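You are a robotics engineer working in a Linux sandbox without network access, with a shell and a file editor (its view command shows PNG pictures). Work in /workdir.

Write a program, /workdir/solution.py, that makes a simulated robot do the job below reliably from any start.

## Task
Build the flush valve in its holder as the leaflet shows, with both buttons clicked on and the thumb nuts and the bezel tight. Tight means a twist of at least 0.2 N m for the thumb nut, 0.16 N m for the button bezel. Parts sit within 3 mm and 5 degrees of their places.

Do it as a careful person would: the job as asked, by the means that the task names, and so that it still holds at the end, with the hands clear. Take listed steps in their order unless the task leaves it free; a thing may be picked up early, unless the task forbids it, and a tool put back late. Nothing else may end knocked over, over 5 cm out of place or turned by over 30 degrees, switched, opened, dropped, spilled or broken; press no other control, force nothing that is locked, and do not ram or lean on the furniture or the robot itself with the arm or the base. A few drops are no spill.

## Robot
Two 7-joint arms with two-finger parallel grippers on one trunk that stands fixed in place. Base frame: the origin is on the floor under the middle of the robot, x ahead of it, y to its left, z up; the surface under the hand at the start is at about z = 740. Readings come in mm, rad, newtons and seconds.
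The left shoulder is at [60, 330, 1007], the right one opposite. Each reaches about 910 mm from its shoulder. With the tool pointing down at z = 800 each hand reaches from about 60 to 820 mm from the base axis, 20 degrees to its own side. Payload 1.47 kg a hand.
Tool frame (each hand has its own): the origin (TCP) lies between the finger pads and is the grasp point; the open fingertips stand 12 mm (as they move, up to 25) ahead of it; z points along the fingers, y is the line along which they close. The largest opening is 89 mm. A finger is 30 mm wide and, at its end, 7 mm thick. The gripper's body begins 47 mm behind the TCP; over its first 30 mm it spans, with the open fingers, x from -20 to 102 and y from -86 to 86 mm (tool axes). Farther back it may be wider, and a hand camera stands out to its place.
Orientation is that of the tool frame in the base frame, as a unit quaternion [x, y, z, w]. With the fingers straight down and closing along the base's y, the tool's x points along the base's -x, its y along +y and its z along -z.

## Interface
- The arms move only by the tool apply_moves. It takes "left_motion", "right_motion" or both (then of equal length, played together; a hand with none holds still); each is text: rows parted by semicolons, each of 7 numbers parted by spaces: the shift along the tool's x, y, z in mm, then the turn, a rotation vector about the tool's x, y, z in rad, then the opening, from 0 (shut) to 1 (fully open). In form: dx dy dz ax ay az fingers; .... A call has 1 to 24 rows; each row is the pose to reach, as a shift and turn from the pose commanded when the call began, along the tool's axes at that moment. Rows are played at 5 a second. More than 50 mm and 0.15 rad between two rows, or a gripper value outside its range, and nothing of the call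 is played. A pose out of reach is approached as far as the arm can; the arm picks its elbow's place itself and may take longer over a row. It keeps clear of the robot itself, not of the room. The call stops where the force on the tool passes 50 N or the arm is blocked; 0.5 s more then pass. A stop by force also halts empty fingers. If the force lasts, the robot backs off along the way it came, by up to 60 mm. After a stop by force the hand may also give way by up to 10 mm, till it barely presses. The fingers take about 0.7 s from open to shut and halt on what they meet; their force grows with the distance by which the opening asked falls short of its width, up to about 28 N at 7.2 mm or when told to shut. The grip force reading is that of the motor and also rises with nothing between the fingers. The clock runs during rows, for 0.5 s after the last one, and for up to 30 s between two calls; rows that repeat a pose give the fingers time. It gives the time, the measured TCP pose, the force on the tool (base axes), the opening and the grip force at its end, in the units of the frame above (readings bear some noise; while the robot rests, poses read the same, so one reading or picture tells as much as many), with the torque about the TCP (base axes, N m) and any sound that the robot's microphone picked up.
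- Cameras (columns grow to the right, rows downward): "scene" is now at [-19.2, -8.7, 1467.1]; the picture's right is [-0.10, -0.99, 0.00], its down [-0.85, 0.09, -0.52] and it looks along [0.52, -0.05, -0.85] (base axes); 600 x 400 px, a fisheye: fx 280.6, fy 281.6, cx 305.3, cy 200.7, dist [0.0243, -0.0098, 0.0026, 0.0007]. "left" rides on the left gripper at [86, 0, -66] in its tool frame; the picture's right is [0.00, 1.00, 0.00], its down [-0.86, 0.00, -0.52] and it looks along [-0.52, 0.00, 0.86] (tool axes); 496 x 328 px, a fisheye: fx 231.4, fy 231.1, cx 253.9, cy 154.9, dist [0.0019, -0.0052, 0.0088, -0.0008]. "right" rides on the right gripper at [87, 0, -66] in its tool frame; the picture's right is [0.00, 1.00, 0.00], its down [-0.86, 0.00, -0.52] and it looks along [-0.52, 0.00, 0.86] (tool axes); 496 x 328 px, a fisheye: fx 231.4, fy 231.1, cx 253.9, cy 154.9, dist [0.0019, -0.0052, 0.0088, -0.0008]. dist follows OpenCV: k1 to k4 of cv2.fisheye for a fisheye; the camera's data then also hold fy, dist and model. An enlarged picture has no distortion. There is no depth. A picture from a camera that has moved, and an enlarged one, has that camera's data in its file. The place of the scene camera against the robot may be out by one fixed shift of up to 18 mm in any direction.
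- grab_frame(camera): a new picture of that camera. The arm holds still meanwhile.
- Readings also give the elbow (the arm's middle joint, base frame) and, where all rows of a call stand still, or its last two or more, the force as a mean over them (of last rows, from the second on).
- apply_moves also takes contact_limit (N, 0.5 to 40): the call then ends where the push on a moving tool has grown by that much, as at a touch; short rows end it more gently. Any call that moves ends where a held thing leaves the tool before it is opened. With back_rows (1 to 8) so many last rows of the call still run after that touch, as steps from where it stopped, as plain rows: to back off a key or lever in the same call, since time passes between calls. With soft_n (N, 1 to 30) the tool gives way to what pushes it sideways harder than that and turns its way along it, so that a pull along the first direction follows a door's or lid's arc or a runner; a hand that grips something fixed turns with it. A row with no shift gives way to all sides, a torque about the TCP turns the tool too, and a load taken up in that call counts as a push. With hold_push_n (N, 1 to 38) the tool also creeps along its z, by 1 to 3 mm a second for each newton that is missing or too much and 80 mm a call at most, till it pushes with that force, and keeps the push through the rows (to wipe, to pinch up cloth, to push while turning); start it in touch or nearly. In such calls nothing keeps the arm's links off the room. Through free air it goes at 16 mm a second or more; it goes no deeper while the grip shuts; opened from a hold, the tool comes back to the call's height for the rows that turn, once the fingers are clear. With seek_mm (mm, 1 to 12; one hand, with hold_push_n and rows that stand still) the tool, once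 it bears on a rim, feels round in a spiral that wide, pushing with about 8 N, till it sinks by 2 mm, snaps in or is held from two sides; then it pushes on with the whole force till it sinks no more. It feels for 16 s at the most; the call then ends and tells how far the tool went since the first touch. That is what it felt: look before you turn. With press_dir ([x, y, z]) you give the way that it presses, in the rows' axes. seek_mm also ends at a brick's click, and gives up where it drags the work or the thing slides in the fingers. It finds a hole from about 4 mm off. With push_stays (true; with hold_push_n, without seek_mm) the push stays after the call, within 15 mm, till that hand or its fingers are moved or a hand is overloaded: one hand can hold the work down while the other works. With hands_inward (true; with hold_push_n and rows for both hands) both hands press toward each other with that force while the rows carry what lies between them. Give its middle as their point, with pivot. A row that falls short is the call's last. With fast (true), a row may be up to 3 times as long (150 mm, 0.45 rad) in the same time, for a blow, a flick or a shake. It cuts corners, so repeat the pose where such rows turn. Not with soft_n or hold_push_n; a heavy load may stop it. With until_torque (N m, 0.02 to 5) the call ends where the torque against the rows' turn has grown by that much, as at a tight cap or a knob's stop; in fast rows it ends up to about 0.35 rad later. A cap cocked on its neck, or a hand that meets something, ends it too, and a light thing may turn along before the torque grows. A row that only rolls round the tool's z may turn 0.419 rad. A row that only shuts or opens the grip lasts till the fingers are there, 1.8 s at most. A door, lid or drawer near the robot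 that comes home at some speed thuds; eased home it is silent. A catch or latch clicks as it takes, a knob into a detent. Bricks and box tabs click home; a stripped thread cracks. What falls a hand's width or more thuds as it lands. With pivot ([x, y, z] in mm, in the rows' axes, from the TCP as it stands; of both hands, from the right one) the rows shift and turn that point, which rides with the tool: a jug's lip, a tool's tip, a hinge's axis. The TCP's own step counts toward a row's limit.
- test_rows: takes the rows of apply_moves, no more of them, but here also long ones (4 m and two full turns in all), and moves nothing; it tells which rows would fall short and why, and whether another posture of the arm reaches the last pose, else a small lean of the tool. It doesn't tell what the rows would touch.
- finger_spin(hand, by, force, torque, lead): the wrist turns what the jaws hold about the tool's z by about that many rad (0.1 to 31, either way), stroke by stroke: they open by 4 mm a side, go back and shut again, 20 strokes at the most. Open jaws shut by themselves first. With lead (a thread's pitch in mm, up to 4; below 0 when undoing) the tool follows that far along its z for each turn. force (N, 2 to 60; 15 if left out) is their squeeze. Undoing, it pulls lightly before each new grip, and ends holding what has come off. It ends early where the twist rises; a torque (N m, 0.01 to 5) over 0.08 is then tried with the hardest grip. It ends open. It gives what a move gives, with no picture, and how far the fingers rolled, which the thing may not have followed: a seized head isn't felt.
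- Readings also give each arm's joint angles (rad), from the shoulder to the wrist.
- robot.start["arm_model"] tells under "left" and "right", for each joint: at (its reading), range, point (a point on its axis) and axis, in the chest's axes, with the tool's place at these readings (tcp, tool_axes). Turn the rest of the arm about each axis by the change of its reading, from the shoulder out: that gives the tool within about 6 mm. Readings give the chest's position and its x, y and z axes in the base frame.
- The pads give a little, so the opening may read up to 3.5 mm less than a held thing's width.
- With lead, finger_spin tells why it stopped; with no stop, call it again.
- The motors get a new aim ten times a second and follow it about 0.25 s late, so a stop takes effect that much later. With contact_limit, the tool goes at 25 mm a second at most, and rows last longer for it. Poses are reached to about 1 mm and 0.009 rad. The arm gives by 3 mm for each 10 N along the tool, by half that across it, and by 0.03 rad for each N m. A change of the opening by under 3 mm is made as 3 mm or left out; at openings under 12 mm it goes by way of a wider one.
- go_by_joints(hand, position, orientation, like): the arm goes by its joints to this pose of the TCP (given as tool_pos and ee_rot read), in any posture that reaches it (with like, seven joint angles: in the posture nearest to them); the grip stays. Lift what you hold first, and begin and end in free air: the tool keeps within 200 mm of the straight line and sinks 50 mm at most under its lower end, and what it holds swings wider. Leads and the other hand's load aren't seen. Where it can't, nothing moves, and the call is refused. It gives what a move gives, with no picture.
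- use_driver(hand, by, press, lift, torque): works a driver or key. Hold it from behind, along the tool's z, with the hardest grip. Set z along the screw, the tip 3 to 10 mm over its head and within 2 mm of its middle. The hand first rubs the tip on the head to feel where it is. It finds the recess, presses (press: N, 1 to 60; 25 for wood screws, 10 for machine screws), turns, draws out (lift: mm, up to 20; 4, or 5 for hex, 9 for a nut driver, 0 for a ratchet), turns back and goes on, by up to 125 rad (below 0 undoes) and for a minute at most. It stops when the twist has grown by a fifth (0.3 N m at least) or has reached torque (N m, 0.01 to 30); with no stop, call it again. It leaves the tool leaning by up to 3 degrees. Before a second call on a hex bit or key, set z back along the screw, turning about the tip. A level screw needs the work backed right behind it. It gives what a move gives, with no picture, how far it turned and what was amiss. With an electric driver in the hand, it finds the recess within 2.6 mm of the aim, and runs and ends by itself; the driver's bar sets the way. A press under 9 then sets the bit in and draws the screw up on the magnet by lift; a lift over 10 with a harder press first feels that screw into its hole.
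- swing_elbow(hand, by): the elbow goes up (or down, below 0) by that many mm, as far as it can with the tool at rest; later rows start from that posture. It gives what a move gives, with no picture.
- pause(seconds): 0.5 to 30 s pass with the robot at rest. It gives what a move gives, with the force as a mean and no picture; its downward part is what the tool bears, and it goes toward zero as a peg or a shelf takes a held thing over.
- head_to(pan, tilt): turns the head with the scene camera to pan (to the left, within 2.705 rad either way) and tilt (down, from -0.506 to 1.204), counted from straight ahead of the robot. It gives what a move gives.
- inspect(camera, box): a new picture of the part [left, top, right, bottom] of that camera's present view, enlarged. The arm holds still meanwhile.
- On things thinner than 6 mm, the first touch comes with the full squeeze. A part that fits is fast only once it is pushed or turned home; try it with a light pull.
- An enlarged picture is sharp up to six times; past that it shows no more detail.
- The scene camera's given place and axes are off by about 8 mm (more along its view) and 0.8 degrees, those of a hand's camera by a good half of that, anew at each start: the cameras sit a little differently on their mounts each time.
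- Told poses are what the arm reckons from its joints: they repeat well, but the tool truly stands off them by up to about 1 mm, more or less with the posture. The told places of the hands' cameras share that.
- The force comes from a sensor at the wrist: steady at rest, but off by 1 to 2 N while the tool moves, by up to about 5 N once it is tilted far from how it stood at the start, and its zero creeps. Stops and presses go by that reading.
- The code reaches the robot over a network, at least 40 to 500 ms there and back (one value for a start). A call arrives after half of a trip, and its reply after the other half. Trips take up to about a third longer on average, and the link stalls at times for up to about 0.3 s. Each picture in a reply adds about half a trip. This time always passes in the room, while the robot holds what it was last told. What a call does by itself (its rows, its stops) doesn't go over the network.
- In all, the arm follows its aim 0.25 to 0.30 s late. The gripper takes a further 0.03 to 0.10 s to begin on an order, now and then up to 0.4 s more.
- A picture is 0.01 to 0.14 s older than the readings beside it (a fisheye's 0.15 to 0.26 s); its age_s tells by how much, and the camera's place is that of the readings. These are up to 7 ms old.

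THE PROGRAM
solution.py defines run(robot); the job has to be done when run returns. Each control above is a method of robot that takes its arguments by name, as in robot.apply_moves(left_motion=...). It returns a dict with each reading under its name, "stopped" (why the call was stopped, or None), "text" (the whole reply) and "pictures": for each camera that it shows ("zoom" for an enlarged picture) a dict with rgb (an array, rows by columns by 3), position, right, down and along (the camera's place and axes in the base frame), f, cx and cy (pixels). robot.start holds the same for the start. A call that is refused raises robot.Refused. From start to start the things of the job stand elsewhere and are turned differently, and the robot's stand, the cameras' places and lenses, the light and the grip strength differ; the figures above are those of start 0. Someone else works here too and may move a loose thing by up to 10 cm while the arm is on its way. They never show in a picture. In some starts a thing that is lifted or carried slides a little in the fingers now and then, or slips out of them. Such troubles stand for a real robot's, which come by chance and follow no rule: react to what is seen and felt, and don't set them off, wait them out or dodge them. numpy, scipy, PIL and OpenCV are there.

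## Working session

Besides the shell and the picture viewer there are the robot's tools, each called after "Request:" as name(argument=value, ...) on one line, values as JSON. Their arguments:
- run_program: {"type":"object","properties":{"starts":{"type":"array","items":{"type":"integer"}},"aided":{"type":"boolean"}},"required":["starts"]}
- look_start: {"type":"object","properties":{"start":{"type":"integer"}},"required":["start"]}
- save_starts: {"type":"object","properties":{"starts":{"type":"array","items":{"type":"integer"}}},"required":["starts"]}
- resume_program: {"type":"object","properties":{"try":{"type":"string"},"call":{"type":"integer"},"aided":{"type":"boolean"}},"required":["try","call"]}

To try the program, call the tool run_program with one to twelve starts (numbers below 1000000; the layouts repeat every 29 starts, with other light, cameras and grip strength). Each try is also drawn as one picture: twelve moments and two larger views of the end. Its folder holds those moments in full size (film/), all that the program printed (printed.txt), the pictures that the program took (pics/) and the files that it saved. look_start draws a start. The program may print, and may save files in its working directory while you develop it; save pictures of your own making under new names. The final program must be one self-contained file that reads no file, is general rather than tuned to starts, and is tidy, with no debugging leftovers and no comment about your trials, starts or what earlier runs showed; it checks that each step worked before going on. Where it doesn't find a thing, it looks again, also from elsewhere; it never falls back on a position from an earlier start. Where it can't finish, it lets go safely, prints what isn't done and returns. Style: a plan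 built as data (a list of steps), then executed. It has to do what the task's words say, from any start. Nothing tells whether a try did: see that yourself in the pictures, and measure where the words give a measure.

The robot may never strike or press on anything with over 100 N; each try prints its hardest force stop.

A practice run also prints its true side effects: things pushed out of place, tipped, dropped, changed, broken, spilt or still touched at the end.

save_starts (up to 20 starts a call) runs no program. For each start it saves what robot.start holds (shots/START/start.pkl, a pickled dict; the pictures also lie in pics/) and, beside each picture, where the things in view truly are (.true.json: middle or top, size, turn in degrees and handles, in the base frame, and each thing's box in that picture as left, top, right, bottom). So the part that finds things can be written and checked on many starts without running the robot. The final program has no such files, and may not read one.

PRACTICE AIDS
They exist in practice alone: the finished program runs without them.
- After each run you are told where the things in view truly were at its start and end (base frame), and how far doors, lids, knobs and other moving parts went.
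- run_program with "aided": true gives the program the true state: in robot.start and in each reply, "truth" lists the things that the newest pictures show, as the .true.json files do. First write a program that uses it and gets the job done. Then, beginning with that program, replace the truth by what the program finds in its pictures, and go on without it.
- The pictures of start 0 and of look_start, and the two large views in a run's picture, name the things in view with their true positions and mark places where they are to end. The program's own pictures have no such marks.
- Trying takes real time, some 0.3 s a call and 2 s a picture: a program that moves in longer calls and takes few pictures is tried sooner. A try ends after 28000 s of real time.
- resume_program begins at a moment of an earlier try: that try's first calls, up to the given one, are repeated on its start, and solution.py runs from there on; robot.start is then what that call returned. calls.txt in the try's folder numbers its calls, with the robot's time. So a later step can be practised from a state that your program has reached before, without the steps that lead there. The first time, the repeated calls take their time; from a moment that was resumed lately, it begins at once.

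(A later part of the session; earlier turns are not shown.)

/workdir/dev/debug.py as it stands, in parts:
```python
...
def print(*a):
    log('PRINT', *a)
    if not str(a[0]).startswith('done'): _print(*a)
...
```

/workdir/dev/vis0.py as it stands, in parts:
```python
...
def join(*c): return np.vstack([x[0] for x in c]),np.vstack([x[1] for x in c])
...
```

```bash
cd /workdir; cat dev/src/60_table* dev/src/70_planner*
```

```text
# ---------------------------------------------------------------- what is on the table

class Table:
    """What is known of the things on the table, and of the room between them."""

    CELL = 10.0
    CENTRE, HALF_X, HALF_Y = (650, 0), 500, 750

    def __init__(self, needed):
        self.needed = needed  # how many things of each shape still lie about
        self.block = None
        self.built = {}       # for each step that is done, the part as it sits in the valve
        self.loose = []
        self.clutter = []     # the leaflet, the wall and whatever else stands behind the work
        self.cells = grid(self.CENTRE, self.HALF_X, self.HALF_Y, self.CELL)
        self.open = None      # the cells that are table top

    def mounted(self, shape):
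        return next((step, body) for step, body in self.built.items() if body.shape is shape)

    @property
    def frame(self):
        return self.mounted(BASE)[1].pose

    def things(self, without=None):
        return [body for body in (self.block, *self.built.values(), *self.loose) if body is not without]

    def obstacles(self, without=None):
        return self.things(without) + self.clutter

    def of(self, shape):
        return [body for body in self.loose if body.shape is shape]

    def missing(self, shape):
        return self.needed[shape] - len(self.of(shape))

    def swap(self, old, *new):
        self.loose = [body for body in self.loose if body is not old] + list(new)

    def chart(self, view, smallest):
        """Maps the table top. Whatever is not known, and larger than `smallest`, counts as a tall obstacle."""
        pixels = view.project(self.cells)
        plain = view.coloured('table') | (view.outreach(self.things()) < FAR)
        strange = ~(view.inside(pixels) & view.sample(plain, pixels))
        strange = np.uint8(strange).reshape(int(2 * self.HALF_Y / self.CELL) + 1, -1)
        strange = cv2.morphologyEx(strange, cv2.MORPH_CLOSE, np.ones((3, 3)))
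        self.open = cv2.morphologyEx(strange, cv2.MORPH_OPEN, np.ones((int(smallest / self.CELL) | 1,) * 2)) == 0
        cells = self.cells[~self.open.ravel() & (self.cells[:, 0] > self.block.origin[0] + 110)]
        self.clutter = []
        for y in range(-650, 650, 50):
            behind = cells[(cells[:, 1] >= y) & (cells[:, 1] <= y + 50), 0]
            if len(behind):
                screen = Prism(box(behind.min() - 5, behind.min() + 400, y, y + 50), 0, 270)
                self.clutter.append(Body(Shape('clutter', [screen]), shift(z=TABLE)))

    def on_top(self, places, border):
        """Those of the places that are on the table top and at least `border` inside its open part."""
        inside = cv2.distanceTransform(np.pad(np.uint8(self.open), 1), cv2.DIST_L2, 5)[1:-1, 1:-1] * self.CELL
        cell = np.rint((places[:, :2] - self.cells[0, :2]) / self.CELL).astype(int)
        column, row = np.clip(cell, 0, np.array(inside.shape[::-1]) - 1).T
        return places[inside[row, column] > border]

    def look_for(self, view, shape, count, others, fallen=False, least=0.42):
        found = []
        for rack in self.of(RACK) if shape is ROD else ():
            for end in ENDS:
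                slot = grid(carry(rack.pose, [0, SLOT_Y * end, 0]), 2, 2, 1) + [0, 0, 4]
                found += find(view, ROD, slot, others + found, attitudes=[(0, 0)], least=least - 0.1)
        places = self.on_top(grid(self.CENTRE, self.HALF_X, self.HALF_Y, 4 if shape is BRIDGE else 3), 15)
        if len(found) < count and (fallen or shape is not ROD):
            found += find(view, shape, places, others + found, count - len(found), least=least)
        if len(found) < count and fallen and not shape.period:
            found += find(view, shape, places, others + found, count - len(found), attitudes_of(shape, True), 0.6)
        return found

    def gather(self, view, fallen=False, least=0.42):
        """Adds the things that are missing and show in the view."""
        for family in FAMILIES:
            found = [body for shape in family if self.missing(shape) > 0
                     for body in self.look_for(view, shape, self.missing(shape) + len(family) // 3,
                                               self.things(), fallen, least)]
            for body in sorted(found, key=lambda body: -body.rating):
                if self.missing(body.shape) > 0 and not any(overlap(body, other) for other in self.loose):
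                    self.loose.append(body)

    def spot(self, view, body, within, least=0.45):
        """The thing as the view shows it near its known place, if it does."""
        places = grid(body.middle, within, within, max(1, within / 7))
        places[:, 2] = body.bounds[0][2]
        attitudes = [attitude(body.pose), *attitudes_of(body.shape, abs(attitude(body.pose)[1]) > 45)]
        found = find(view, body.shape, places, self.things(body), attitudes=attitudes, least=least)
        return found[0] if found else None

    def refresh(self, view, wanted=None):
        """Brings up to date the things in a view; gives the wanted one anew, or None if it isn't there."""
        result = None
        for body in [body for family in FAMILIES for shape in family for body in self.of(shape)]:
            if body is not wanted and not view.inside(view.project(body.corners)).all():
                continue
            near = self.spot(view, body, 14)
            found = [near] if near else self.look_for(view, body.shape, 1, self.things(body), least=0.68)[:1]
            if body is wanted:
                self.swap(body, *found)
                result = found[0] if found else None
            elif found and found[0].rating > 0.68:
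                self.swap(body, *found)
        self.gather(view, least=0.6)
        return result

    def free_spots(self, part, count=6):
        """Roomy places near the holder to put a part down on, the best first."""
        wish = np.array([self.block.origin[0] - 110, 0.4 * self.block.origin[1]])
        places = self.on_top(grid(wish, 250, 350, 25), 55)
        others = self.obstacles(part)
        costs = [0.12 * norm(place[:2] - wish) - clearance(place[None], others, 90) for place in places]
        spots = []
        for place in places[np.argsort(costs)]:
            if len(spots) < count and all(norm(place - spot) > 70 for spot in spots):
                spots.append(place)
        return spots


# ---------------------------------------------------------------- choosing grips and ways

GAP = 7.0  # between each open finger and the part


@dataclass
class Grip:
    arm: Arm
    tool: np.ndarray
    width: float
    opening: float = WIDEST
    cost: float = 0.0


@dataclass
class Move:
    """A grip on a part, the tool's pose at which it is let go, and the part's pose then."""
    grip: Grip
    release: np.ndarray
    goal: np.ndarray
    opening: float
    cost: float
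    final: bool


def handiest(grips, count=80):
    return sorted(grips, key=lambda grip: grip.cost)[:count]


class Planner:
    """Chooses, for the table as it is now, where the hands take a part and where they put it."""

    def __init__(self, arms, table, part, thorough=False):
        self.arms, self.table, self.part, self.thorough = arms, table, part, thorough
        self.obstacles = table.obstacles(part)
        self.known = {}

    def awkwardness(self, arm, tool, width):
        """A cost for gripping or letting go at a pose, and how wide to open there; None if it won't do."""
        key = (arm.side, round(width), *np.rint(tool[:3].ravel() * ((100, 100, 100, 5) * 3)).astype(int))
            self.known[key] = None
            tilt, winding = tilt_of(tool), abs(arm.winding(tool))
            spare = min(arm.spare(tool), arm.spare(raised(tool, 50)))
            if -35 < tilt < 65 and winding < (140 if abs(tilt) < 20 else 100) and SPARE < spare < 430:
                for opening, price in ((width + 2 * GAP, 0.0), (width + 7, 1.5)):
                    skin = np.vstack([arm.skin(tool, opening), carry(tool, fingers(round(width)).skin)])
                    room = clearance(skin, self.obstacles, 14)
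                    if room > 1.8 and skin[:, 2].min() > TABLE + 1:
                        cost = (abs(tilt) / 15 + (winding / 100) ** 2 + max(0, 25 - spare) / 10
                                + (14 - room) ** 2 / 40 + price)
                        self.known[key] = cost, opening
                        break

    def grips(self, part, low, steepest=60):
        hold, (yaw, resting) = part.shape.hold, attitude(part.pose)
        stands = abs(resting) < 45
        inset = (part.shape.height - low) / 2
        floor = TABLE + hold.floor * stands + 2
        tilts, slides = (0, 15, 30, 45, 60, -20), (0,)
        if self.thorough and part is self.part:
            tilts, slides = range(-30, 61, 5), (0, -8, 8)
        for turned in (0, 180, 90, 270) if hold.sided else range(0, 360, 15 if stands else 180):
            middle, width = carry(part.pose, [hold.x, hold.y, low + inset]), hold.width
            crosswise = hold.sided and turned % 180
            if crosswise:
                closing = turn(z=yaw)[:3, 0]
                extent = part.corners @ closing
                middle, width = middle + ((extent.max() + extent.min()) / 2 - middle @ closing) * closing, np.ptp(extent)
            for tilt, slide in product([tilt for tilt in tilts if abs(tilt) <= steepest], slides):
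                tool = tool_pose(middle, yaw + turned, tilt) @ shift(tilt / 15 + slide, 0, inset - tip_of(width))
                tool = raised(tool, max(0, floor - fingertips(tool, width)))
                if part.clearance(carry(tool, WRIST.skin[WRIST.skin[:, 2] > -90])) < 3:
                    continue
                for arm in self.arms:
                    rated = self.awkwardness(arm, tool, width)
                    if rated:
                        yield Grip(arm, tool, width, rated[1], rated[0] + 2 * bool(crosswise) + (tilt < 0) + bool(slide))

    def moves(self, part, grips, goal, final, upright=False):
        """The ways to bring a part to a pose with one of the grips, the handiest first."""
        stands = abs(attitude(goal)[1]) < 45
        yaws = range(0, 360, 15) if stands and not part.shape.period else (0,)
        goals, moves = [goal @ turn(z=yaw) for yaw in yaws], []
        for grip in grips:
            relative = inv(part.pose) @ grip.tool
            if abs((goal @ relative)[2, 1]) < 0.1 and not (upright and abs(tilt_of(goal @ relative)) > 5):
                for pose in goals:
                    rated = self.awkwardness(grip.arm, pose @ relative, grip.width)
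                    if rated:
                        swing = abs(grip.arm.winding(pose @ relative) - grip.arm.winding(grip.tool)) / 200
                        moves.append(Move(grip, pose @ relative, pose, rated[1], grip.cost + rated[0] + swing, final))
        return sorted(moves, key=lambda move: move.cost)

    @cached_property
    def spots(self):
        return self.table.free_spots(self.part)

    def stops(self, tilt, yaw):
        """Poses in which the part could be put down."""
        shape = self.part.shape
        for by in (0, 30, -30, 60, -60, 90, -90, 120, -120, 150, -150, 180) if shape.period or tilt else (0,):
            for spot in self.spots:
                stop = Body(shape, shift(*spot) @ shape.resting(yaw + by, tilt))
                if clearance(carry(stop.pose, shape.skin), self.obstacles) > 20:
                    yield stop

    def routes(self, part, step, stops):
        """The first moves of ways to fit the part that put it down so many times in between."""
        tilt = attitude(part.pose)[1]
        if stops == 0:
            if abs(tilt) < 45:
                grips = handiest(self.grips(part, step.low or part.shape.hold.low, 0 if step.square else 45))
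                goal = raised(self.table.frame @ step.place, step.drop)
                yield from self.moves(part, grips, goal, True, step.square)
            return
        grips = handiest(self.grips(part, part.shape.hold.low))
        resting = 0 if stops == 1 else min(part.shape.rests, key=lambda rest: abs(wrap(rest - tilt)))
        for stop in self.stops(resting, step.yaw if stops == 1 else 0) if grips else ():
            moves = self.moves(part, grips, raised(stop.pose, 1.0), False)
            if moves and next(self.routes(stop, step, stops - 1), None):
                yield from moves[:2]

    def options(self, step):
        """Moves towards fitting the part; a stop on the table is preferred to a very awkward direct move."""
        direct = list(self.routes(self.part, step, 0))
        yield from [move for move in direct if move.cost < 9][:40:4]
        yield from islice(self.routes(self.part, step, 1), 10)
        yield from [move for move in direct if move.cost >= 9][:20:4]
        yield from islice(self.routes(self.part, step, 2), 10)


def flight(arm, start, end, obstacles, opening, load=None):
    """Waypoints up, across and down, at the least height that keeps well clear of everything."""
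    best, most = None, -np.inf
    lowest = max(start[2, 3], end[2, 3])
    for pull in (0, 120):
        for height in (lowest, *np.arange(lowest + 15, 1080, 15)):
            first, last = (arm.drawn_in(raised(pose, height - pose[2, 3])) for pose in (start, end))
            corners = [first, last]
            if pull:
                corners[1:1] = [shift(*pull * unit(arm.shoulder[:2] - pose[:2, 3])) @ pose for pose in corners]
            room = 22.0
            for pose in arm.way(corners[1:], 25, 12, start=first):
                points = arm.skin(pose, opening)
                if load:
                    points = np.vstack([points, carry(pose @ load.pose, load.shape.skin)])
                room = clearance(points, obstacles, room)
                if room < most:
                    break
            if room > most + 1:
                best, most = corners, room
            if most > 21:
                return best
    if most < 3:
        raise Trouble(f'the {arm.side} arm has no clear way')
    return best


def outlooks(arm, point, height, obstacles, winding=0):
    """Poses at a height from which the hand's camera sees a point, the handiest first."""
    options = []
    for turned, tilt, back in product(range(-120, 121, 30), (0, 15, 30, 45), range(0, 201, 50)):
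        place = np.r_[point[:2] + back * unit(arm.shoulder[:2] - point[:2]), height]
        pose = tool_pose(place, arm.bearing(place) + turned, tilt)
        seen = unit(carry(inv(pose @ arm.mount), point))
        if SPARE < arm.spare(pose) < 430 and abs(seen[0]) < 0.4 and -0.33 < seen[1] < 0.2:
            options.append((abs(turned - winding) / 30 + tilt / 25 + back / 100, pose))
    for _, pose in sorted(options, key=lambda option: option[0]):
        if clearance(arm.skin(pose, WIDEST), obstacles) > 22:
            yield pose
```

```bash
cd /workdir; cat dev/src/80_job* dev/src/90_plan*
```

```text
# ---------------------------------------------------------------- doing

class Job:
    """The robot at its table: looking, taking hold and putting down."""

    def __init__(self, robot, needed):
        self.link = Link(robot)
        self.arms = [Arm(self.link, side) for side in ('left', 'right')]
        self.table = Table(needed)
        self.head_error = np.eye(4)

    def travel(self, arm, goal, opening=None):
        """Takes an arm to a pose by a clear way, once the other arm has made room."""
        for other in self.arms:
            if other is not arm and goal is not arm.home:
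                self.park(other)
        widest = arm.opening if opening is None else max(opening, arm.opening)
        obstacles = self.table.obstacles() if self.table.block else []
        corners = flight(arm, arm.pose, goal, obstacles, widest, arm.load)
        if norm(corners[0][:3, 3] - arm.pose[:3, 3]) > 3:
            arm.go(corners[0])
        arm.asked = arm.asked if opening is None else opening
        arm.go(*corners[1:], corners[-1], goal)

    def park(self, arm):
        if norm(arm.pose[:3, 3] - arm.home[:3, 3]) > 20:
            self.travel(arm, arm.home)

    def overview(self):
        """A sharp picture of the whole table from the head."""
        for arm in self.arms:
            self.park(arm)
        self.link.call('head_to', pan=0.0, tilt=0.92)
        self.link.call('pause', seconds=0.5)
        tiles = [self.link.call('inspect', camera='scene', box=[u, v, u + 144, v + 116])['pictures']['zoom']
                 for u in (100, 233, 366) for v in (90, 195)]
        return View(mosaic(tiles), self.head_error)

    def look_at(self, point, radius, height=985.0, arms=None, winding=0):
        """A picture of a place from the handiest hand."""
        for arm in arms or sorted(self.arms, key=lambda arm: norm(arm.shoulder - point)):
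            for pose in islice(outlooks(arm, point, height, self.table.obstacles(), winding), 6):
                if arm.can_reach([pose]):
                    self.travel(arm, pose, WIDEST)
                    return arm.view(point, radius)
        raise Trouble('no hand can look at the place')

    def set_holder(self, pose):
        self.table.block = Body(BLOCK, pose)
        self.table.built[FOOTING] = Body(BASE, pose)

    def find_holder(self, overview):
        """Finds the holder, and with it how the hands' cameras sit on their mounts."""
        found = find(overview, HOLDER, grid((580, 0), 330, 400, 5), least=0.2)
        if not found:
            raise Trouble('the holder is not to be seen')
        holder = found[0]
        self.set_holder(holder.pose)
        self.table.chart(overview, 95)
        for arm in sorted(self.arms, key=lambda arm: -norm(arm.shoulder - holder.origin)):
            views = [self.look_at(holder.origin + [0, 0, 50], 145, arms=[arm], winding=winding)
                     for winding in (-90, 0, 90)]
            for _ in range(2):
                error, holder = calibrate(views, holder, (30, 30, 0.5, 0.05, 0.05, 3), (5, 5, 6, 0.6, 0.6, 0.6))
                holder = holder.moved(max(
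                    (holder.pose, holder.pose @ turn(z=180)),
                    key=lambda pose: sum(view.support(Body(SEAT, pose)) for view in views)))
            arm.camera_error = error
            self.set_holder(shift(*holder.origin[:2], TABLE) @ turn(z=attitude(holder.pose)[0]))
        self.head_error = calibrate([overview], holder, np.zeros(6), (12, 12, 15, 0.9, 0.9, 0.9))[0]

    def survey(self, overview, fallen=False):
        self.table.chart(overview, 95)
        self.table.gather(overview)
        self.table.gather(overview, fallen)
        self.table.chart(overview, 50)

    def search(self, shape, near=None):
        """Looks for a missing part: about its last place, then from the head, then all over the table."""
        table = self.table
        places = [rack.origin for rack in table.of(RACK) if shape is ROD] + ([] if near is None else [near])
        tour = [table.block.origin + [x, y, 0] for x, y in
                ((130, 0), (130, 250), (130, -250), (-110, -250), (-110, 0), (-110, 250), (0, 450), (0, -450))]
        for place in (*places, None, *tour):
            if place is None:
                self.survey(self.overview(), fallen=True)
            else:
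                try:
                    view = self.look_at(np.r_[place[:2], TABLE], 220, 1000.0)
                except Trouble:
                    continue
                table.refresh(view)
                table.gather(view, fallen=True, least=0.5)
            if table.of(shape):
                return
        raise GiveUp(f'the {shape.name} is nowhere to be seen')

    def choose(self, part, step):
        """The handiest move that the robot itself finds no fault with."""
        for thorough in (False, True):
            for move in Planner(self.arms, self.table, part, thorough).options(step):
                arm, pick, release = move.grip.arm, move.grip.tool, move.release
                over_pick, over_release = (arm.drawn_in(raised(pose, 120)) for pose in (pick, release))
                if arm.can_reach([over_pick, pick, over_pick, over_release, release]):
                    return move
        raise Trouble(f'no hand has a way to take the {part.shape.name}')

    def approach(self, step):
        """Brings a hand over a part and sees the part from there; gives the part and the move chosen for it."""
        table, last_place = self.table, None
        for _ in range(5):
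            if not table.of(step.shape):
                self.search(step.shape, last_place)
            goal = table.frame @ step.place
            part = min(table.of(step.shape), key=lambda body: apart(body.pose, goal) - 100 * body.rating)
            last_place = part.middle
            try:
                grip = self.choose(part, step).grip
                self.travel(grip.arm, grip.arm.drawn_in(raised(grip.tool, 120)), WIDEST)
                view = grip.arm.view(part.middle, 150)
            except Trouble:
                view = self.look_at(part.middle, 150)
            seen = table.refresh(view, part)
            if seen and norm(seen.middle - part.middle) < 25:
                return seen, self.choose(seen, step)
        raise Trouble(f'the {step.shape.name} is not found where it seemed to be')

    def take(self, part, move):
        """Closes in on a part, looking again on the way, grips it and lifts it."""
        table, grip, arm, width = self.table, move.grip, move.grip.arm, move.grip.width
        relative = inv(part.pose) @ grip.tool
        above = part.bounds[1][2] + 12 - fingertips(grip.tool, grip.opening)
        self.travel(arm, arm.drawn_in(raised(grip.tool, above + 35)), grip.opening)
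        arm.go(raised(grip.tool, above))
        for height in (above, 0):
            if height == 0 and not arm.feel(part.pose @ relative, step=4):
                raise Trouble(f'the fingers touched something beside the {part.shape.name}')
            seen = table.spot(arm.view(part.middle, 1.2 * part.ball[1] + 15), part, 5, least=0.35)
            if seen is None or norm(untwist(inv(part.pose) @ seen.pose)[3:]) > 12:
                raise Trouble(f'the {part.shape.name} has moved')
            table.swap(part, seen)
            part = seen
            arm.settle(raised(part.pose @ relative, height), within=0.8)
        arm.jaws(width - 8)
        if not -4 < arm.opening - width < 2.5:
            arm.jaws(grip.opening)
            raise Trouble(f'the fingers did not close on the {part.shape.name} as they should')
        table.swap(part)
        arm.load, arm.gripped = part.moved(inv(arm.pose) @ part.pose), width
        arm.go(raised(arm.pose, 8), step=4)
        arm.go(raised(arm.pose, 40), step=20)

    def weigh_up(self, arm, view):
        """Measures how the part sits in the fingers."""
        held = follow(view, arm.held, arm.pose, ())
        if held.rating < 0.3:
            raise Trouble(f'the {held.shape.name} does not sit in the fingers as it should')
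        arm.load = held.moved(inv(arm.pose) @ held.pose)
        return held

    @staticmethod
    def tool_for(arm, goal):
        """The tool's pose that puts the held part at a pose; a round part keeps its present turn."""
        if not arm.load.shape.period and abs(attitude(goal)[1]) < 45:
            goal = goal @ turn(z=wrap(heading_of(arm.held.pose @ DOWN) - heading_of(goal @ DOWN)))
        return goal @ inv(arm.load.pose)

    def let_go(self, arm, opening):
        part, arm.load = arm.held, None
        arm.jaws(opening)
        return part

    def put_down(self, arm, goal, opening):
        """Puts the held part down on the table."""
        self.travel(arm, arm.drawn_in(raised(goal @ inv(arm.load.pose), 50)))
        self.weigh_up(arm, arm.view(arm.held.middle, 1.2 * arm.held.ball[1] + 20))
        tool = self.tool_for(arm, goal)
        arm.go(raised(tool, 8))
        arm.feel(raised(tool, -1.0), force=4, step=1.5)
        part = self.let_go(arm, opening)
        self.table.loose.append(part.moved(shift(*part.middle[:2], TABLE) @ part.shape.resting(*attitude(goal))))
        arm.go(raised(arm.pose, 50), step=20)

    def recover(self):
        """After trouble: the hands rise, and a part still held goes back on the table."""
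        for arm in self.arms:
            if norm(arm.pose[:3, 3] - arm.home[:3, 3]) > 20:
                if arm.load is None and arm.opening > arm.asked + 2:
                    arm.jaws(arm.opening + 2 * GAP)
                lowest = (arm.held.corners if arm.load else arm.skin(arm.pose, arm.opening))[:, 2].min()
                arm.go(arm.drawn_in(raised(arm.pose, np.clip(TABLE + 200 - lowest, 5, 130))), step=15)
            if arm.load:
                self.set_aside(arm)

    def set_aside(self, arm):
        held = arm.held
        planner = Planner([arm], self.table, held)
        tilt = min(held.shape.rests, key=lambda rest: abs(wrap(rest - attitude(held.pose)[1])))
        for stop in planner.stops(tilt, attitude(held.pose)[0]):
            for move in planner.moves(held, [Grip(arm, arm.pose, arm.gripped)], raised(stop.pose, 1.0), False)[:1]:
                if arm.can_reach([move.release]):
                    return self.put_down(arm, move.goal, move.opening)
        raise GiveUp(f'there is no room to put the {held.shape.name} down')

    def sight(self, view, shape, point, screens=()):
        """Measures a part of the valve anew, most closely about a point; gives the valve's frame as it implies it."""
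        step, body = self.table.mounted(shape)
        others = [*self.table.things(body), *screens]
        slack = (1.2, 1.2, 0.5, 0.3, 0.3, 0.8 if shape.period or shape is BASE else 0)
        seen = fit(view, body, slack, others, shift(*point), REACHES[1:])
        if view.support(seen, others) > 0.3:
            self.table.built[step] = body = seen
        return body.pose @ inv(step.place)

    def check_seat(self, arm, step, seat):
        """Looks whether a part sits where it should; gives how far it stands too high, or None if it isn't there."""
        body = self.table.built[step]
        expected = body.moved(raised(body.pose, TABLE + seat - body.origin[2]))
        view = arm.view(expected.middle, expected.ball[1] + 40)
        others, best = self.table.things(body), None
        for height in (0, 4, 8, 12, 17, 22):
            start = expected.moved(raised(expected.pose, height))
            seen = fit(view, start, (0.8, 0.8, 2, 0.5, 0.5, 3 if step.shape.period else 0), others,
                       reaches=REACHES[1:])
            seen.rating = view.support(seen, others) - 0.08 * (height > 0)
            best = seen if best is None or seen.rating > best.rating else best
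        if best.rating < 0.35:
            return None
        self.table.built[step] = best
        return best.origin[2] - expected.origin[2]


# ---------------------------------------------------------------- the steps

@dataclass(frozen=True)
class Survey:
    name: str

    def do(self, job):
        overview = job.overview()
        job.find_holder(overview)
        job.survey(overview)


@dataclass(frozen=True)
class Fit:
    """Puts a part on its host. Heights are those of the part's underside above the table."""
    name: str
    shape: Shape
    host: Shape = None
    y: float = 0.0
    entry: float = 0.0    # where it first meets what is already built
    seat: float = 0.0     # where it comes to rest
    drop: float = 1.0     # how far above its seat it is let go
    yaw: float = 0.0
    low: float = None     # how far down the fingers reach, if less far than usual
    square: bool = False  # whether the hand has to be upright
    push: float = 0.0     # the force that a push fit takes

    @property
    def place(self):
        return shift(0, self.y, self.seat) @ turn(z=self.yaw)

    def do(self, job):
        for _ in range(4):
            part, move = job.approach(self)
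            job.take(part, move)
            if move.final:
                return self.insert(job, move)
            job.put_down(move.grip.arm, move.goal, move.opening)
        raise Trouble(f'the {self.shape.name} cannot be brought within reach')

    def line_up(self, job, arm, height):
        """Measures the held part against its host, and brings it right over it."""
        mouth = carry(job.table.frame, [0, self.y, self.entry])
        held = arm.held
        view = arm.view((held.middle + mouth) / 2, max(held.ball[1] + 25, 0.9 * norm(held.middle - mouth), 75))
        held = job.weigh_up(arm, view)
        frame = job.sight(view, self.host, mouth, [held])
        goal = shift(*carry(frame, [0, self.y, self.entry])[:2], TABLE + height) @ turn(z=attitude(frame)[0] + self.yaw)
        tool = job.tool_for(arm, goal)
        swing = untwist(inv(arm.pose) @ tool)[3:]
        if norm(swing) > 0.8:
            arm.go(raised(tool, 2))
        else:
            arm.go(shift(*goal[:3, 3] - arm.held.origin + [0, 0, 2]) @ arm.pose)
        arm.settle(tool, arm.load.origin)
        return goal

    def lower(self, arm, goal, height, **options):
        return arm.feel(shift(*np.r_[goal[:2, 3], TABLE + height] - arm.held.origin) @ arm.pose, **options)

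    def insert(self, job, move):
        arm, over = move.grip.arm, self.entry + 35 - self.seat - self.drop
        job.travel(arm, arm.drawn_in(raised(move.release, over)))
        self.line_up(job, arm, self.entry + 5)
        for attempt in range(4):
            goal = self.line_up(job, arm, self.entry + 3)
            if self.slide_on(arm, goal, search=attempt > 0):
                break
            arm.go(raised(arm.pose, TABLE + self.entry + 10 - arm.held.origin[2]), step=8)
        else:
            raise Trouble(f'the {self.shape.name} does not go on')
        part = job.let_go(arm, move.opening)
        job.table.needed[self.shape] -= 1
        job.table.built[self] = part.moved(shift(*part.origin[:2], TABLE + self.seat) @ turn(z=attitude(goal)[0]))
        tips = fingertips(arm.pose, arm.opening)
        arm.go(raised(arm.pose, max(part.bounds[1][2], TABLE + self.entry) + 15 - tips), step=15)
        excess = job.check_seat(arm, self, self.seat)
        if excess is None or excess > 3:
            print(f'the {self.shape.name} is not seated', excess)

    def slide_on(self, arm, goal, search):
        """Lowers the part from just over its host to where it is let go; False if it doesn't get there."""
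        end = self.seat + self.drop
        through = self.lower(arm, goal, end)
        if not through and search and arm.held.origin[2] > TABLE + self.entry - 4 and not self.push:
            arm.press(8, rows=3, seek_mm=4, press_dir=(arm.pose[:3, :3].T @ [0, 0, -1]).tolist())
            through = self.lower(arm, arm.held.pose, end)
        if not through and self.push and arm.held.origin[2] < TABLE + self.entry - 1:
            for _ in range(4):
                before = arm.pose[2, 3]
                arm.press(self.push, soft_n=2)
                if before - arm.pose[2, 3] < 0.7:
                    break
        return through or arm.held.origin[2] < TABLE + end + 2.5


@dataclass(frozen=True)
class Finish:
    """Work on a part that is already on, with an upright hand."""
    name: str
    fit: Fit
    seat: float

    def hover(self, job, tips, opening, turns):
        """Brings the handiest hand over the part; gives the arm and its working pose."""
        part = job.table.built[self.fit]
        point = np.r_[part.origin[:2], TABLE + tips]
        options = [(arm, tool_pose(point, heading)) for arm in job.arms for heading in turns]
        options = [(abs(arm.winding(tool)) / 30 - min(arm.spare(tool), 40) / 4 + apart(arm.pose, tool) / 200, arm, tool)
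                   for arm, tool in options if arm.spare(tool) > 2 and abs(arm.winding(tool)) < 140]
        for _, arm, tool in sorted(options, key=lambda option: option[0])[:6]:
            over = raised(tool, part.bounds[1][2] + 15 + tip_of(opening) - tool[2, 3])
            if arm.can_reach([over, tool]):
                job.travel(arm, over, opening)
                if job.check_seat(arm, self.fit, self.fit.seat) is None:
                    raise Trouble(f'the {part.shape.name} is not where it was put')
                return arm, shift(*job.table.built[self.fit].origin[:2] - point[:2]) @ tool
        raise Trouble(f'no hand reaches the {part.shape.name} upright')

    def leave(self, job, arm):
        part = job.table.built[self.fit]
        arm.go(raised(arm.pose, part.bounds[1][2] + 15 + tip_of(arm.opening) - arm.pose[2, 3]), step=15)


@dataclass(frozen=True)
class Click(Finish):
    """Presses a button home with the shut fingertips."""

    def do(self, job):
        top = self.seat + self.fit.shape.height
        chord = attitude(job.table.frame)[0]
        arm, tool = self.hover(job, top + tip_of(0), 40.0, (chord, chord + 180))
        job.link.sounds.clear()
        arm.jaws(0)
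        arm.settle(raised(tool, 12), within=0.6)
        arm.feel(raised(tool, -3), force=3)
        for _ in range(3):
            arm.press(38)
            if job.link.sounds:
                break
        clicked = bool(job.link.sounds)
        self.leave(job, arm)
        if not clicked:
            raise Trouble(f'the {self.fit.shape.name} has not clicked')


@dataclass(frozen=True)
class Tighten(Finish):
    lead: float
    torque: float

    def do(self, job):
        hold = self.fit.shape.hold
        opening = hold.width + 8
        arm, tool = self.hover(job, self.seat + max(hold.low, 4) + tip_of(hold.width), opening, range(0, 360, 30))
        arm.settle(raised(tool, arm.pose[2, 3] - tool[2, 3] - 8))
        if not arm.feel(tool):
            raise Trouble(f'the fingers touched something beside the {self.fit.shape.name}')
        firm = 0
        for _ in range(9):
            arm.settle(shift(*tool[:3, 3] - arm.pose[:3, 3]) @ arm.pose, within=0.5)
            reply = job.link.call('finger_spin', hand=arm.side, by=12.6, lead=self.lead, torque=self.torque)
            arm.asked = arm.opening
            firm = firm + 1 if 'torque asked' in (reply['stopped'] or '') else 0
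            if firm == 2:
                break
        self.leave(job, arm)
        excess = job.check_seat(arm, self.fit, self.seat)
        if firm < 2 or excess is None or excess > 3:
            raise Trouble(f'the {self.fit.shape.name} is not tight on its seat')


FOOTING = Fit('the base, which is in the holder', BASE)


def make_plan():
    """The leaflet's steps. The holder's +y end is the one that the valve's axis is nearer to."""
    nuts = [Fit('put a thumb nut on its column', NUT, BASE, COLUMN_Y * end, 160.5, 152.5) for end in ENDS]
    large = Fit('put the large button on its rod', LARGE_BUTTON, BRIDGE, VALVE_Y - ROD_Y, 186, 168, yaw=-90,
                square=True)
    small = Fit('put the small button on its rod', SMALL_BUTTON, BRIDGE, VALVE_Y + ROD_Y, 191, 168, drop=8.5, yaw=90,
                low=17, square=True)
    bezel = Fit('put the bezel over the buttons', BEZEL, BRIDGE, VALVE_Y, 191, 161)
    return [
        Survey('find the holder and the parts'),
        Fit('push the seal onto its seat', SEAL, BASE, VALVE_Y, 88, 42, drop=0.0, square=True, push=36),
        Fit('put the overflow tube on the seal', TUBE, BASE, VALVE_Y, 88, 46),
        Fit('put the large float on the tube', LARGE_FLOAT, TUBE, VALVE_Y, 144, 52, drop=12, low=15),
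        Fit('put the first collar on the tube', COLLAR, TUBE, VALVE_Y, 144, 78),
        Fit('put the small float on the tube', SMALL_FLOAT, TUBE, VALVE_Y, 144, 93),
        Fit('put the second collar on the tube', COLLAR, TUBE, VALVE_Y, 144, 115),
        *(Fit('put a spacer on its column', SPACER, BASE, COLUMN_Y * end, 160.5, 36) for end in ENDS),
        Fit('put the bridge on the columns', BRIDGE, BASE, 0, 160.5, 136),
        *(step for nut in nuts for step in (nut, Tighten('tighten the thumb nut', nut, 145, 1.25, 0.3))),
        *(Fit('put a push rod into the bridge', ROD, BRIDGE, VALVE_Y + ROD_Y * end, 167, 148) for end in ENDS),
        large, Click('click the large button on', large, 167),
        small, Click('click the small button on', small, 167),
        bezel, Tighten('tighten the bezel', bezel, 155, 2.0, 0.25),
    ]


def carry_out(job, step):
    for _ in range(6):
        try:
            return step.do(job)
        except Trouble as trouble:
            print(f'{step.name}: {trouble}')
            job.recover()
    raise GiveUp('it went wrong too often')


def run(robot):
    plan = make_plan()
    job = Job(robot, Counter([RACK] + [step.shape for step in plan if isinstance(step, Fit)]))
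    try:
        while plan:
            carry_out(job, plan[0])
            print('done:', plan.pop(0).name)
    except (GiveUp, Trouble) as reason:
        print(f'stopped: {reason}')
        print('not done:', '; '.join(step.name for step in plan))
    for arm in job.arms:
        job.park(arm)
```

```bash
cd /workdir; cat dev/debug.py dev/build.py; sed -n 84,92p runs/024_start0/calls.txt | cut -c1-400; head -40 runs/024_start2/log.txt | cut -c1-330
```

```text
# ======================= development only =======================
import time as _time, pickle as _pickle, base64 as _b64, traceback as _tb, zlib as _zlib
np.set_printoptions(precision=1, suppress=True, linewidth=200)
_D = dict(job=None, calls=0, t0=_time.time(), truth=[], pic=0, view=None, step='')
def log(*a):
    t = _D['job'].link.readings['time_s'] if _D['job'] else 0
    with open('log.txt', 'a') as f: f.write('%4d %5.0f %s\n' % (_D['calls'], t, ' '.join(str(x) for x in a)))
_print = print
def print(*a):
    log('PRINT', *a)
    if not str(a[0]).startswith('done'): _print(*a)
def _pz(P): return '%s h%.0f t%.1f' % (P[:3, 3], heading_of(P), tilt_of(P))
def _true(b):
    c = [t for t in _D['truth'] if t['name'] == b.shape.name]
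    if not c: return ''
    t = min(c, key=lambda t: norm(np.array(t['centre']) - b.ball[0]))
    return 'truth %s y%s t%s z%s' % (t['centre'], t['yaw'], t['tilt'], t['foot_top_z'][0])
def _bd(b): return '%s %s rot%s r%.2f' % (b.shape.name, b.origin, untwist(b.pose)[3:], b.rating)
def _save(view, bodies, tag, others=()):
    im = view.rgb.copy()
    for b in bodies:
        for u, v in np.int32(np.rint(view.project(b.edges(view.eye, [*view.screens, *[o for o in others if o is not b]])[0]))):
            if 0 <= u < im.shape[1] and 0 <= v < im.shape[0]: im[v, u] = (255, 0, 255); im[v, min(u + 1, im.shape[1] - 1)] = (255, 0, 255)
    cv2.imwrite('d%04d_%s.jpg' % (_D['calls'], tag.replace(' ', '_')), im[..., ::-1], [1, 88])
def _wrap(cls, name):
    def deco(f):
        old = getattr(cls, name); setattr(cls, name, lambda self, *a, **k: f(old, self, *a, **k))
    return deco
@_wrap(Link, 'call')
def _(old, s, c, **k):
    _D['calls'] += 1
    try: r = old(s, c, **k)
    except Trouble as e: log('   REFUSED', c, e); raise
    if r.get('truth'): _D['truth'] = r['truth']
    side = k.get('hand') or ('left' if 'left_motion' in k else 'right')
    opts = {a: b for a, b in k.items() if 'motion' not in a}
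    odd = [l for l in r['text'].split('\n') if l.startswith(('heard', 'fingers rolled', 'strokes')) or 'reach' in l and 'every row' not in l or 'short' in l]
    if c in ('apply_moves', 'finger_spin', 'test_rows') and (r['stopped'] or odd or 'hold_push_n' in k):
        log('   ', c, opts, '|', r.get(side + '_tool_pos'), 'F', r.get(side + '_contact_force'), 'w', r.get(side + '_grip_width'), (r['stopped'] or '')[:110], [o[:150] for o in odd])
    return r
@_wrap(Arm, 'view')
def _(old, s, *a):
    v = old(s, *a); _D['view'] = v
    with open('v%04d.pkl' % _D['calls'], 'wb') as f:
        _pickle.dump(dict(png=cv2.imencode('.png', v.rgb)[1], told=v.told, camera=v.camera, f=v.focal, c=v.centre, tool=s.pose, w=s.opening, state=_state(), truth=_D['truth']), f)
    return v
@_wrap(Job, 'find_holder')
def _(old, s, v):
    old(s, v); log('holder', s.table.frame[:3, 3], attitude(s.table.frame), [untwist(a.camera_error) for a in s.arms], untwist(s.head_error))
@_wrap(Job, 'survey')
def _(old, s, v, *a, **k):
    old(s, v, *a, **k); _save(v, s.table.things(), 'survey', s.table.things())
    log('survey', [(b.shape.name, int(b.origin[0]), int(b.origin[1]), round(b.rating, 2)) for b in s.table.loose if b.rating < 0.6], 'missing', [x.name for x in s.table.needed if s.table.missing(x)])
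@_wrap(Job, 'search')
def _(old, s, shape, *a): log('SEARCH', shape.name); return old(s, shape, *a)
@_wrap(Job, 'choose')
def _(old, s, part, *a, **k):
    t = _time.time(); m = old(s, part, *a, **k)
    log('  choose', m.grip.arm.side, _pz(m.grip.tool), 'w%.0f/%.0f' % (m.grip.width, m.grip.opening), '->', _pz(m.release), 'cost %.1f' % m.cost, 'FINAL' if m.final else 'STOP', '%.1fs' % (_time.time() - t)); return m
@_wrap(Table, 'refresh')
def _(old, s, v, wanted=None):
    _D['quiet'] = True; r = old(s, v, wanted); _D['quiet'] = False
    _save(v, s.things(), 'refresh', s.things()); log('  refresh', _bd(r) + ' ' + _true(r) if r else None); return r
@_wrap(Table, 'spot')
def _(old, s, v, b, *a, **k):
    r = old(s, v, b, *a, **k)
    if not _D.get('quiet'): _save(v, [r or b], 'spot'); log('  spot', _bd(r) if r else None)
    return r
@_wrap(Job, 'weigh_up')
def _(old, s, arm, v):
    before = arm.held
    try: r = old(s, arm, v)
    except Trouble: _save(v, [before], 'badheld'); raise
    _D['held'] = r; _save(v, [r], 'held')
    d = np.r_[arm.pose[:3, :3].T @ (r.middle - before.middle), arm.pose[:3, :3].T @ untwist(r.pose @ inv(before.pose))[3:]]
    log('  held', _bd(r), 'd', d, _true(r)); return r
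@_wrap(Job, 'sight')
def _(old, s, v, shape, point, screens=()):
    r = old(s, v, shape, point, screens); b = s.table.mounted(shape)[1]; o = [*s.table.things(b), *screens]
    _save(v, [b, *screens], 'sight', o); log('  sight', shape.name, carry(r, carry(inv(s.table.frame), point)), 'yaw %.1f sup %.2f' % (attitude(r)[0], v.support(b, o))); return r
@_wrap(Job, 'check_seat')
def _(old, s, arm, step, seat):
    r = old(s, arm, step, seat); b = s.table.built[step]; _save(_D['view'], [b], 'seat', s.table.things())
    log('  seat', None if r is None else round(r, 1), _bd(b), _true(b)); return r
@_wrap(Fit, 'slide_on')
def _(old, s, arm, goal, *a, **k):
    e = arm.held.origin - goal[:3, 3]; r = old(s, arm, goal, *a, **k)
    log('  slide', r, 'err', e, 'bottom', arm.held.origin, 'F', arm.link.readings[arm.side + '_contact_force']); return r
_SHAPES = {v.name: v for v in list(globals().values()) if isinstance(v, Shape) and v is not HOLDER}
def _state():
    j = _D['job']; t = j.table; plan = [FOOTING] + make_plan(); P = lambda b: (b.shape.name, b.pose, b.rating)
    return dict(block=t.block and t.block.pose, built=[(plan.index(k), b.pose) for k, b in t.built.items()], loose=[P(b) for b in t.loose],
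                clutter=[c.shape.prisms[0].polygon for c in t.clutter], open=None if t.open is None else (np.packbits(t.open), t.open.shape), needed={k.name: v for k, v in t.needed.items()},
                head=j.head_error, index=_D.get('index'),
                arms=[dict(mount=a.mount, camera_error=a.camera_error, asked=a.asked, gripped=a.gripped, load=a.load and P(a.load), lens=dict(a.lens, rgb=a.lens['rgb'].shape)) for a in j.arms])
def _table(S):
    t = Table(Counter({_SHAPES[k]: v for k, v in S['needed'].items()})); plan = [FOOTING] + make_plan()
    def B(n, p, r=0): b = Body(_SHAPES[n], p); b.rating = r; return b
    t.block = Body(BLOCK, S['block']); t.built = {plan[i]: Body(plan[i].shape, p) for i, p in S['built']}; t.loose = [B(*x) for x in S['loose']]
    t.clutter = [Body(Shape('clutter', [Prism(p, 0, 270)]), shift(z=TABLE)) for p in S['clutter']]
    t.open = np.unpackbits(S['open'][0])[:np.prod(S['open'][1])].reshape(S['open'][1]) > 0
    return t
_RESUME = None
_STOP = None
_carry_out, _run, _make_plan, _Job = carry_out, run, make_plan, Job.__init__
def _init(self, robot, needed):
    if _RESUME:
        S = _pickle.loads(_zlib.decompress(_b64.b64decode(_RESUME))); _D['skip'] = S['index']; _D['calls'] = S['calls']
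        robot.start['pictures'] = {k: dict(a['lens'], rgb=np.zeros(a['lens']['rgb'])) for k, a in zip(('left', 'right'), S['arms'])}
    _Job(self, robot, needed); _D['job'] = self
    if _RESUME:
        self.table = _table(S); self.head_error = S['head']
        for a, d in zip(self.arms, S['arms']): a.mount, a.camera_error, a.asked = d['mount'], d['camera_error'], d['asked']
Job.__init__ = _init
def carry_out(job, step):
    _D['index'] = _D.get('index', -1) + 1
    if _D['index'] < _D.get('skip', 0): return
    if _STOP is not None and _D['index'] >= _STOP: raise GiveUp('(dev stop)')
    job.link.call('pause', seconds=0.5)
    log('STEP', _D['index'], step.name, 'real %.0f' % (_time.time() - _D['t0']))
    _pickle.dump(dict(_state(), calls=_D['calls']), open('state%02d.pkl' % _D['index'], 'wb'))
    return _carry_out(job, step)
def run(robot):
    try: _run(robot)
    except Exception: log(_tb.format_exc()); _print(_tb.format_exc()[-500:])
    log('END real %.0f' % (_time.time() - _D['t0']))
import sys,glob,pickle,base64,zlib
# build.py [final] | [stop=N] [resume=RUN:STEP]
args=dict(a.split('=') if '=' in a else (a,1) for a in sys.argv[1:])
s=''.join(open(f).read() for f in sorted(glob.glob('/workdir/dev/src/*.py')))
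if 'final' not in args:
    d=open('/workdir/dev/debug.py').read()
    if 'stop' in args: d=d.replace('_STOP = None','_STOP = '+args['stop'])
    if 'resume' in args:
        run,step=args['resume'].split(':'); f=glob.glob(f'/workdir/runs/{run}*/state{int(step):02d}.pkl')[0]; b=open(f,'rb').read()
        print(f,'call',pickle.loads(b)['calls']); d=d.replace('_RESUME = None','_RESUME = %r'%base64.b64encode(zlib.compress(b)))
    s+=d
    if 'extra' in args: s+=open('/workdir/dev/'+args['extra']).read()
compile(s,'solution.py','exec'); open('/workdir/solution.py','w').write(s); print(len(s.split('\n')),'lines')
84 139.2 s apply_moves
85 142.4 s apply_moves
86 145.6 s apply_moves
87 147.6 s apply_moves
88 149.2 s apply_moves
89 151.7 s apply_moves
90 153.3 s apply_moves
91 157.1 s apply_moves
92 158.3 s head_to
   1     1 STEP 0 find the holder and the parts real 1
  28    46     test_rows {} | None F None w None  ['right hand would fall short: row 2 (row 2: the arm would meet the other arm; short by 100.0 mm and 0.14 rad; no clear posture reaches the last pose fr']
  29    46     test_rows {} | None F None w None  ['right hand would fall short: row 2 (row 2: the arm would meet the other arm; short by 58.0 mm and 0.087 rad; no clear posture reaches the last pose fr']
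  30    46     test_rows {} | None F None w None  ['right hand would fall short: row 2 (row 2: the arm would meet the other arm; short by 118.0 mm and 0.192 rad; no clear posture reaches the last pose f']
  31    46     test_rows {} | None F None w None  ['right hand would fall short: row 2 (row 2: the arm would meet the other arm; short by 90.0 mm and 0.227 rad; no clear posture reaches the last pose fr']
  32    46     test_rows {} | None F None w None  ['right hand would fall short: row 2 (row 2: the arm would meet the other arm; short by 5.0 mm and 0.017 rad; no clear posture reaches the last pose fro']
  33    46     test_rows {} | None F None w None  ['right hand would fall short: row 2 (row 2: the arm would meet the other arm; short by 105.0 mm and 0.035 rad; no clear posture reaches the last pose f']
  33    46 PRINT find the holder and the parts: no hand can look at the place
  58    80     test_rows {} | None F None w None  ['right hand would fall short: row 2 (row 2: the arm would meet the other arm; short by 101.0 mm and 0.14 rad; no clear posture reaches the last pose fr']
  59    80     test_rows {} | None F None w None  ['right hand would fall short: row 2 (row 2: the arm would meet the other arm; short by 60.0 mm and 0.087 rad; no clear posture reaches the last pose fr']
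  60    80     test_rows {} | None F None w None  ['right hand would fall short: row 2 (row 2: the arm would meet the other arm; short by 134.0 mm and 0.209 rad; no clear posture reaches the last pose f']
  61    80     test_rows {} | None F None w None  ['right hand would fall short: row 2 (row 2: the arm would meet the other arm; short by 96.0 mm and 0.244 rad; no clear posture reaches the last pose fr']
  62    80     test_rows {} | None F None w None  ['right hand would fall short: row 2 (row 2: the arm would meet the other arm; short by 25.0 mm and 0.052 rad; no clear posture reaches the last pose fr']
  63    80     test_rows {} | None F None w None  ['right hand would fall short: row 2 (row 2: the arm would meet the other arm; short by 111.0 mm and 0.052 rad; no clear posture reaches the last pose f']
  63    80 PRINT find the holder and the parts: no hand can look at the place
  88   116     test_rows {} | None F None w None  ['right hand would fall short: row 2 (row 2: the arm would meet the other arm; short by 101.0 mm and 0.14 rad; no clear posture reaches the last pose fr']
  89   116     test_rows {} | None F None w None  ['right hand would fall short: row 2 (row 2: the arm would meet the other arm; short by 60.0 mm and 0.087 rad; no clear posture reaches the last pose fr']
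  90   116     test_rows {} | None F None w None  ['right hand would fall short: row 2 (row 2: the arm would meet the other arm; short by 134.0 mm and 0.209 rad; no clear posture reaches the last pose f']
  91   116     test_rows {} | None F None w None  ['right hand would fall short: row 2 (row 2: the arm would meet the other arm; short by 96.0 mm and 0.244 rad; no clear posture reaches the last pose fr']
  92   116     test_rows {} | None F None w None  ['right hand would fall short: row 2 (row 2: the arm would meet the other arm; short by 25.0 mm and 0.052 rad; no clear posture reaches the last pose fr']
  93   116     test_rows {} | None F None w None  ['right hand would fall short: row 2 (row 2: the arm would meet the other arm; short by 111.0 mm and 0.052 rad; no clear posture reaches the last pose f']
  93   116 PRINT find the holder and the parts: no hand can look at the place
 118   152     test_rows {} | None F None w None  ['right hand would fall short: row 2 (row 2: the arm would meet the other arm; short by 101.0 mm and 0.14 rad; no clear posture reaches the last pose fr']
 119   152     test_rows {} | None F None w None  ['right hand would fall short: row 2 (row 2: the arm would meet the other arm; short by 60.0 mm and 0.087 rad; no clear posture reaches the last pose fr']
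 120   152     test_rows {} | None F None w None  ['right hand would fall short: row 2 (row 2: the arm would meet the other arm; short by 134.0 mm and 0.209 rad; no clear posture reaches the last pose f']
 121   152     test_rows {} | None F None w None  ['right hand would fall short: row 2 (row 2: the arm would meet the other arm; short by 96.0 mm and 0.244 rad; no clear posture reaches the last pose fr']
 122   152     test_rows {} | None F None w None  ['right hand would fall short: row 2 (row 2: the arm would meet the other arm; short by 25.0 mm and 0.052 rad; no clear posture reaches the last pose fr']
 123   152     test_rows {} | None F None w None  ['right hand would fall short: row 2 (row 2: the arm would meet the other arm; short by 111.0 mm and 0.052 rad; no clear posture reaches the last pose f']
 123   152 PRINT find the holder and the parts: no hand can look at the place
 148   187     test_rows {} | None F None w None  ['right hand would fall short: row 2 (row 2: the arm would meet the other arm; short by 101.0 mm and 0.14 rad; no clear posture reaches the last pose fr']
 149   187     test_rows {} | None F None w None  ['right hand would fall short: row 2 (row 2: the arm would meet the other arm; short by 60.0 mm and 0.087 rad; no clear posture reaches the last pose fr']
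 150   187     test_rows {} | None F None w None  ['right hand would fall short: row 2 (row 2: the arm would meet the other arm; short by 136.0 mm and 0.209 rad; no clear posture reaches the last pose f']
 151   187     test_rows {} | None F None w None  ['right hand would fall short: row 2 (row 2: the arm would meet the other arm; short by 97.0 mm and 0.244 rad; no clear posture reaches the last pose fr']
 152   187     test_rows {} | None F None w None  ['right hand would fall short: row 2 (row 2: the arm would meet the other arm; short by 26.0 mm and 0.052 rad; no clear posture reaches the last pose fr']
 153   187     test_rows {} | None F None w None  ['right hand would fall short: row 2 (row 2: the arm would meet the other arm; short by 112.0 mm and 0.052 rad; no clear posture reaches the last pose f']
 153   187 PRINT find the holder and the parts: no hand can look at the place
 178   223     test_rows {} | None F None w None  ['right hand would fall short: row 2 (row 2: the arm would meet the other arm; short by 101.0 mm and 0.14 rad; no clear posture reaches the last pose fr']
 179   223     test_rows {} | None F None w None  ['right hand would fall short: row 2 (row 2: the arm would meet the other arm; short by 60.0 mm and 0.087 rad; no clear posture reaches the last pose fr']
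 180   223     test_rows {} | None F None w None  ['right hand would fall short: row 2 (row 2: the arm would meet the other arm; short by 136.0 mm and 0.209 rad; no clear posture reaches the last pose f']
 181   223     test_rows {} | None F None w None  ['right hand would fall short: row 2 (row 2: the arm would meet the other arm; short by 96.0 mm and 0.244 rad; no clear posture reaches the last pose fr']
```

```bash
cd /workdir; ls runs/024_start0/pics | tail -30; cat runs/024_start0/printed.txt | head; grep -l "hold_push" -r runs/*/printed.txt | head; ls runs
```

```text
096_zoom.json
096_zoom.png
114_zoom.json
114_zoom.png
116_zoom.json
116_zoom.png
117_zoom.json
117_zoom.png
118_zoom.json
118_zoom.png
119_zoom.json
119_zoom.png
120_zoom.json
120_zoom.png
125_zoom.json
125_zoom.png
132_zoom.json
132_zoom.png
139_zoom.json
139_zoom.png
143_zoom.json
143_zoom.png
148_zoom.json
148_zoom.png
155_zoom.json
155_zoom.png
159_zoom.json
159_zoom.png
166_zoom.json
166_zoom.png
push the seal onto its seat: the left arm fell short of a pose
stopped: the valve seal is nowhere to be seen
not done: push the seal onto its seat; put the overflow tube on the seal; put the large float on the tube; put the first collar on the tube; put the small float on the tube; put the second collar on the tube; put a spacer on its column; put a spacer on its column; put the bridge on the columns; put a thumb nut on its column; tighten the thumb nut; put a thumb nut on its column; tighten the thumb nut; put a push rod into the bridge; put a push rod into the bridge; put the large button on its rod; click the large button on; put the small button on its rod; click the small button on; put the bezel over the buttons; tighten the bezel
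002_start1
003_start0
004_start0
005_start0
006_start0
007_start0
008_start0
009_start0
010_start0
011_start0
012_start0
013_start0
014_start0
015_start0
016_start0
017_start0
018_start0
019_start0
020_start0
021_start17
021_start18
021_start9
022_start1
022_start10
022_start12
022_start13
022_start16
022_start2
022_start3
022_start5
022_start7
023_start5
024_start0
024_start2
```

```bash
cd /workdir; cat > solution.py <<'E'
def run(robot):
    def show(r):
        print(r['text'][:900].replace('\n',' | ')); print('--')
    z='0 0 0 0 0 0 0.135'
    show(robot.apply_moves(left_motion='; '.join([z]*12), hold_push_n=36, soft_n=2))
    r=robot.pause(seconds=1); print(r['left_tool_pos'], r['left_contact_force'])
    r=robot.apply_moves(left_motion='; '.join([z]*3)); print(r['left_tool_pos'], r['left_contact_force'])
    for k in range(4):
        r=robot.apply_moves(left_motion='0 0 -3 0 0 0 0.135'); print(r['left_tool_pos'], r['left_contact_force'])
E
```

```text
(no output)
```

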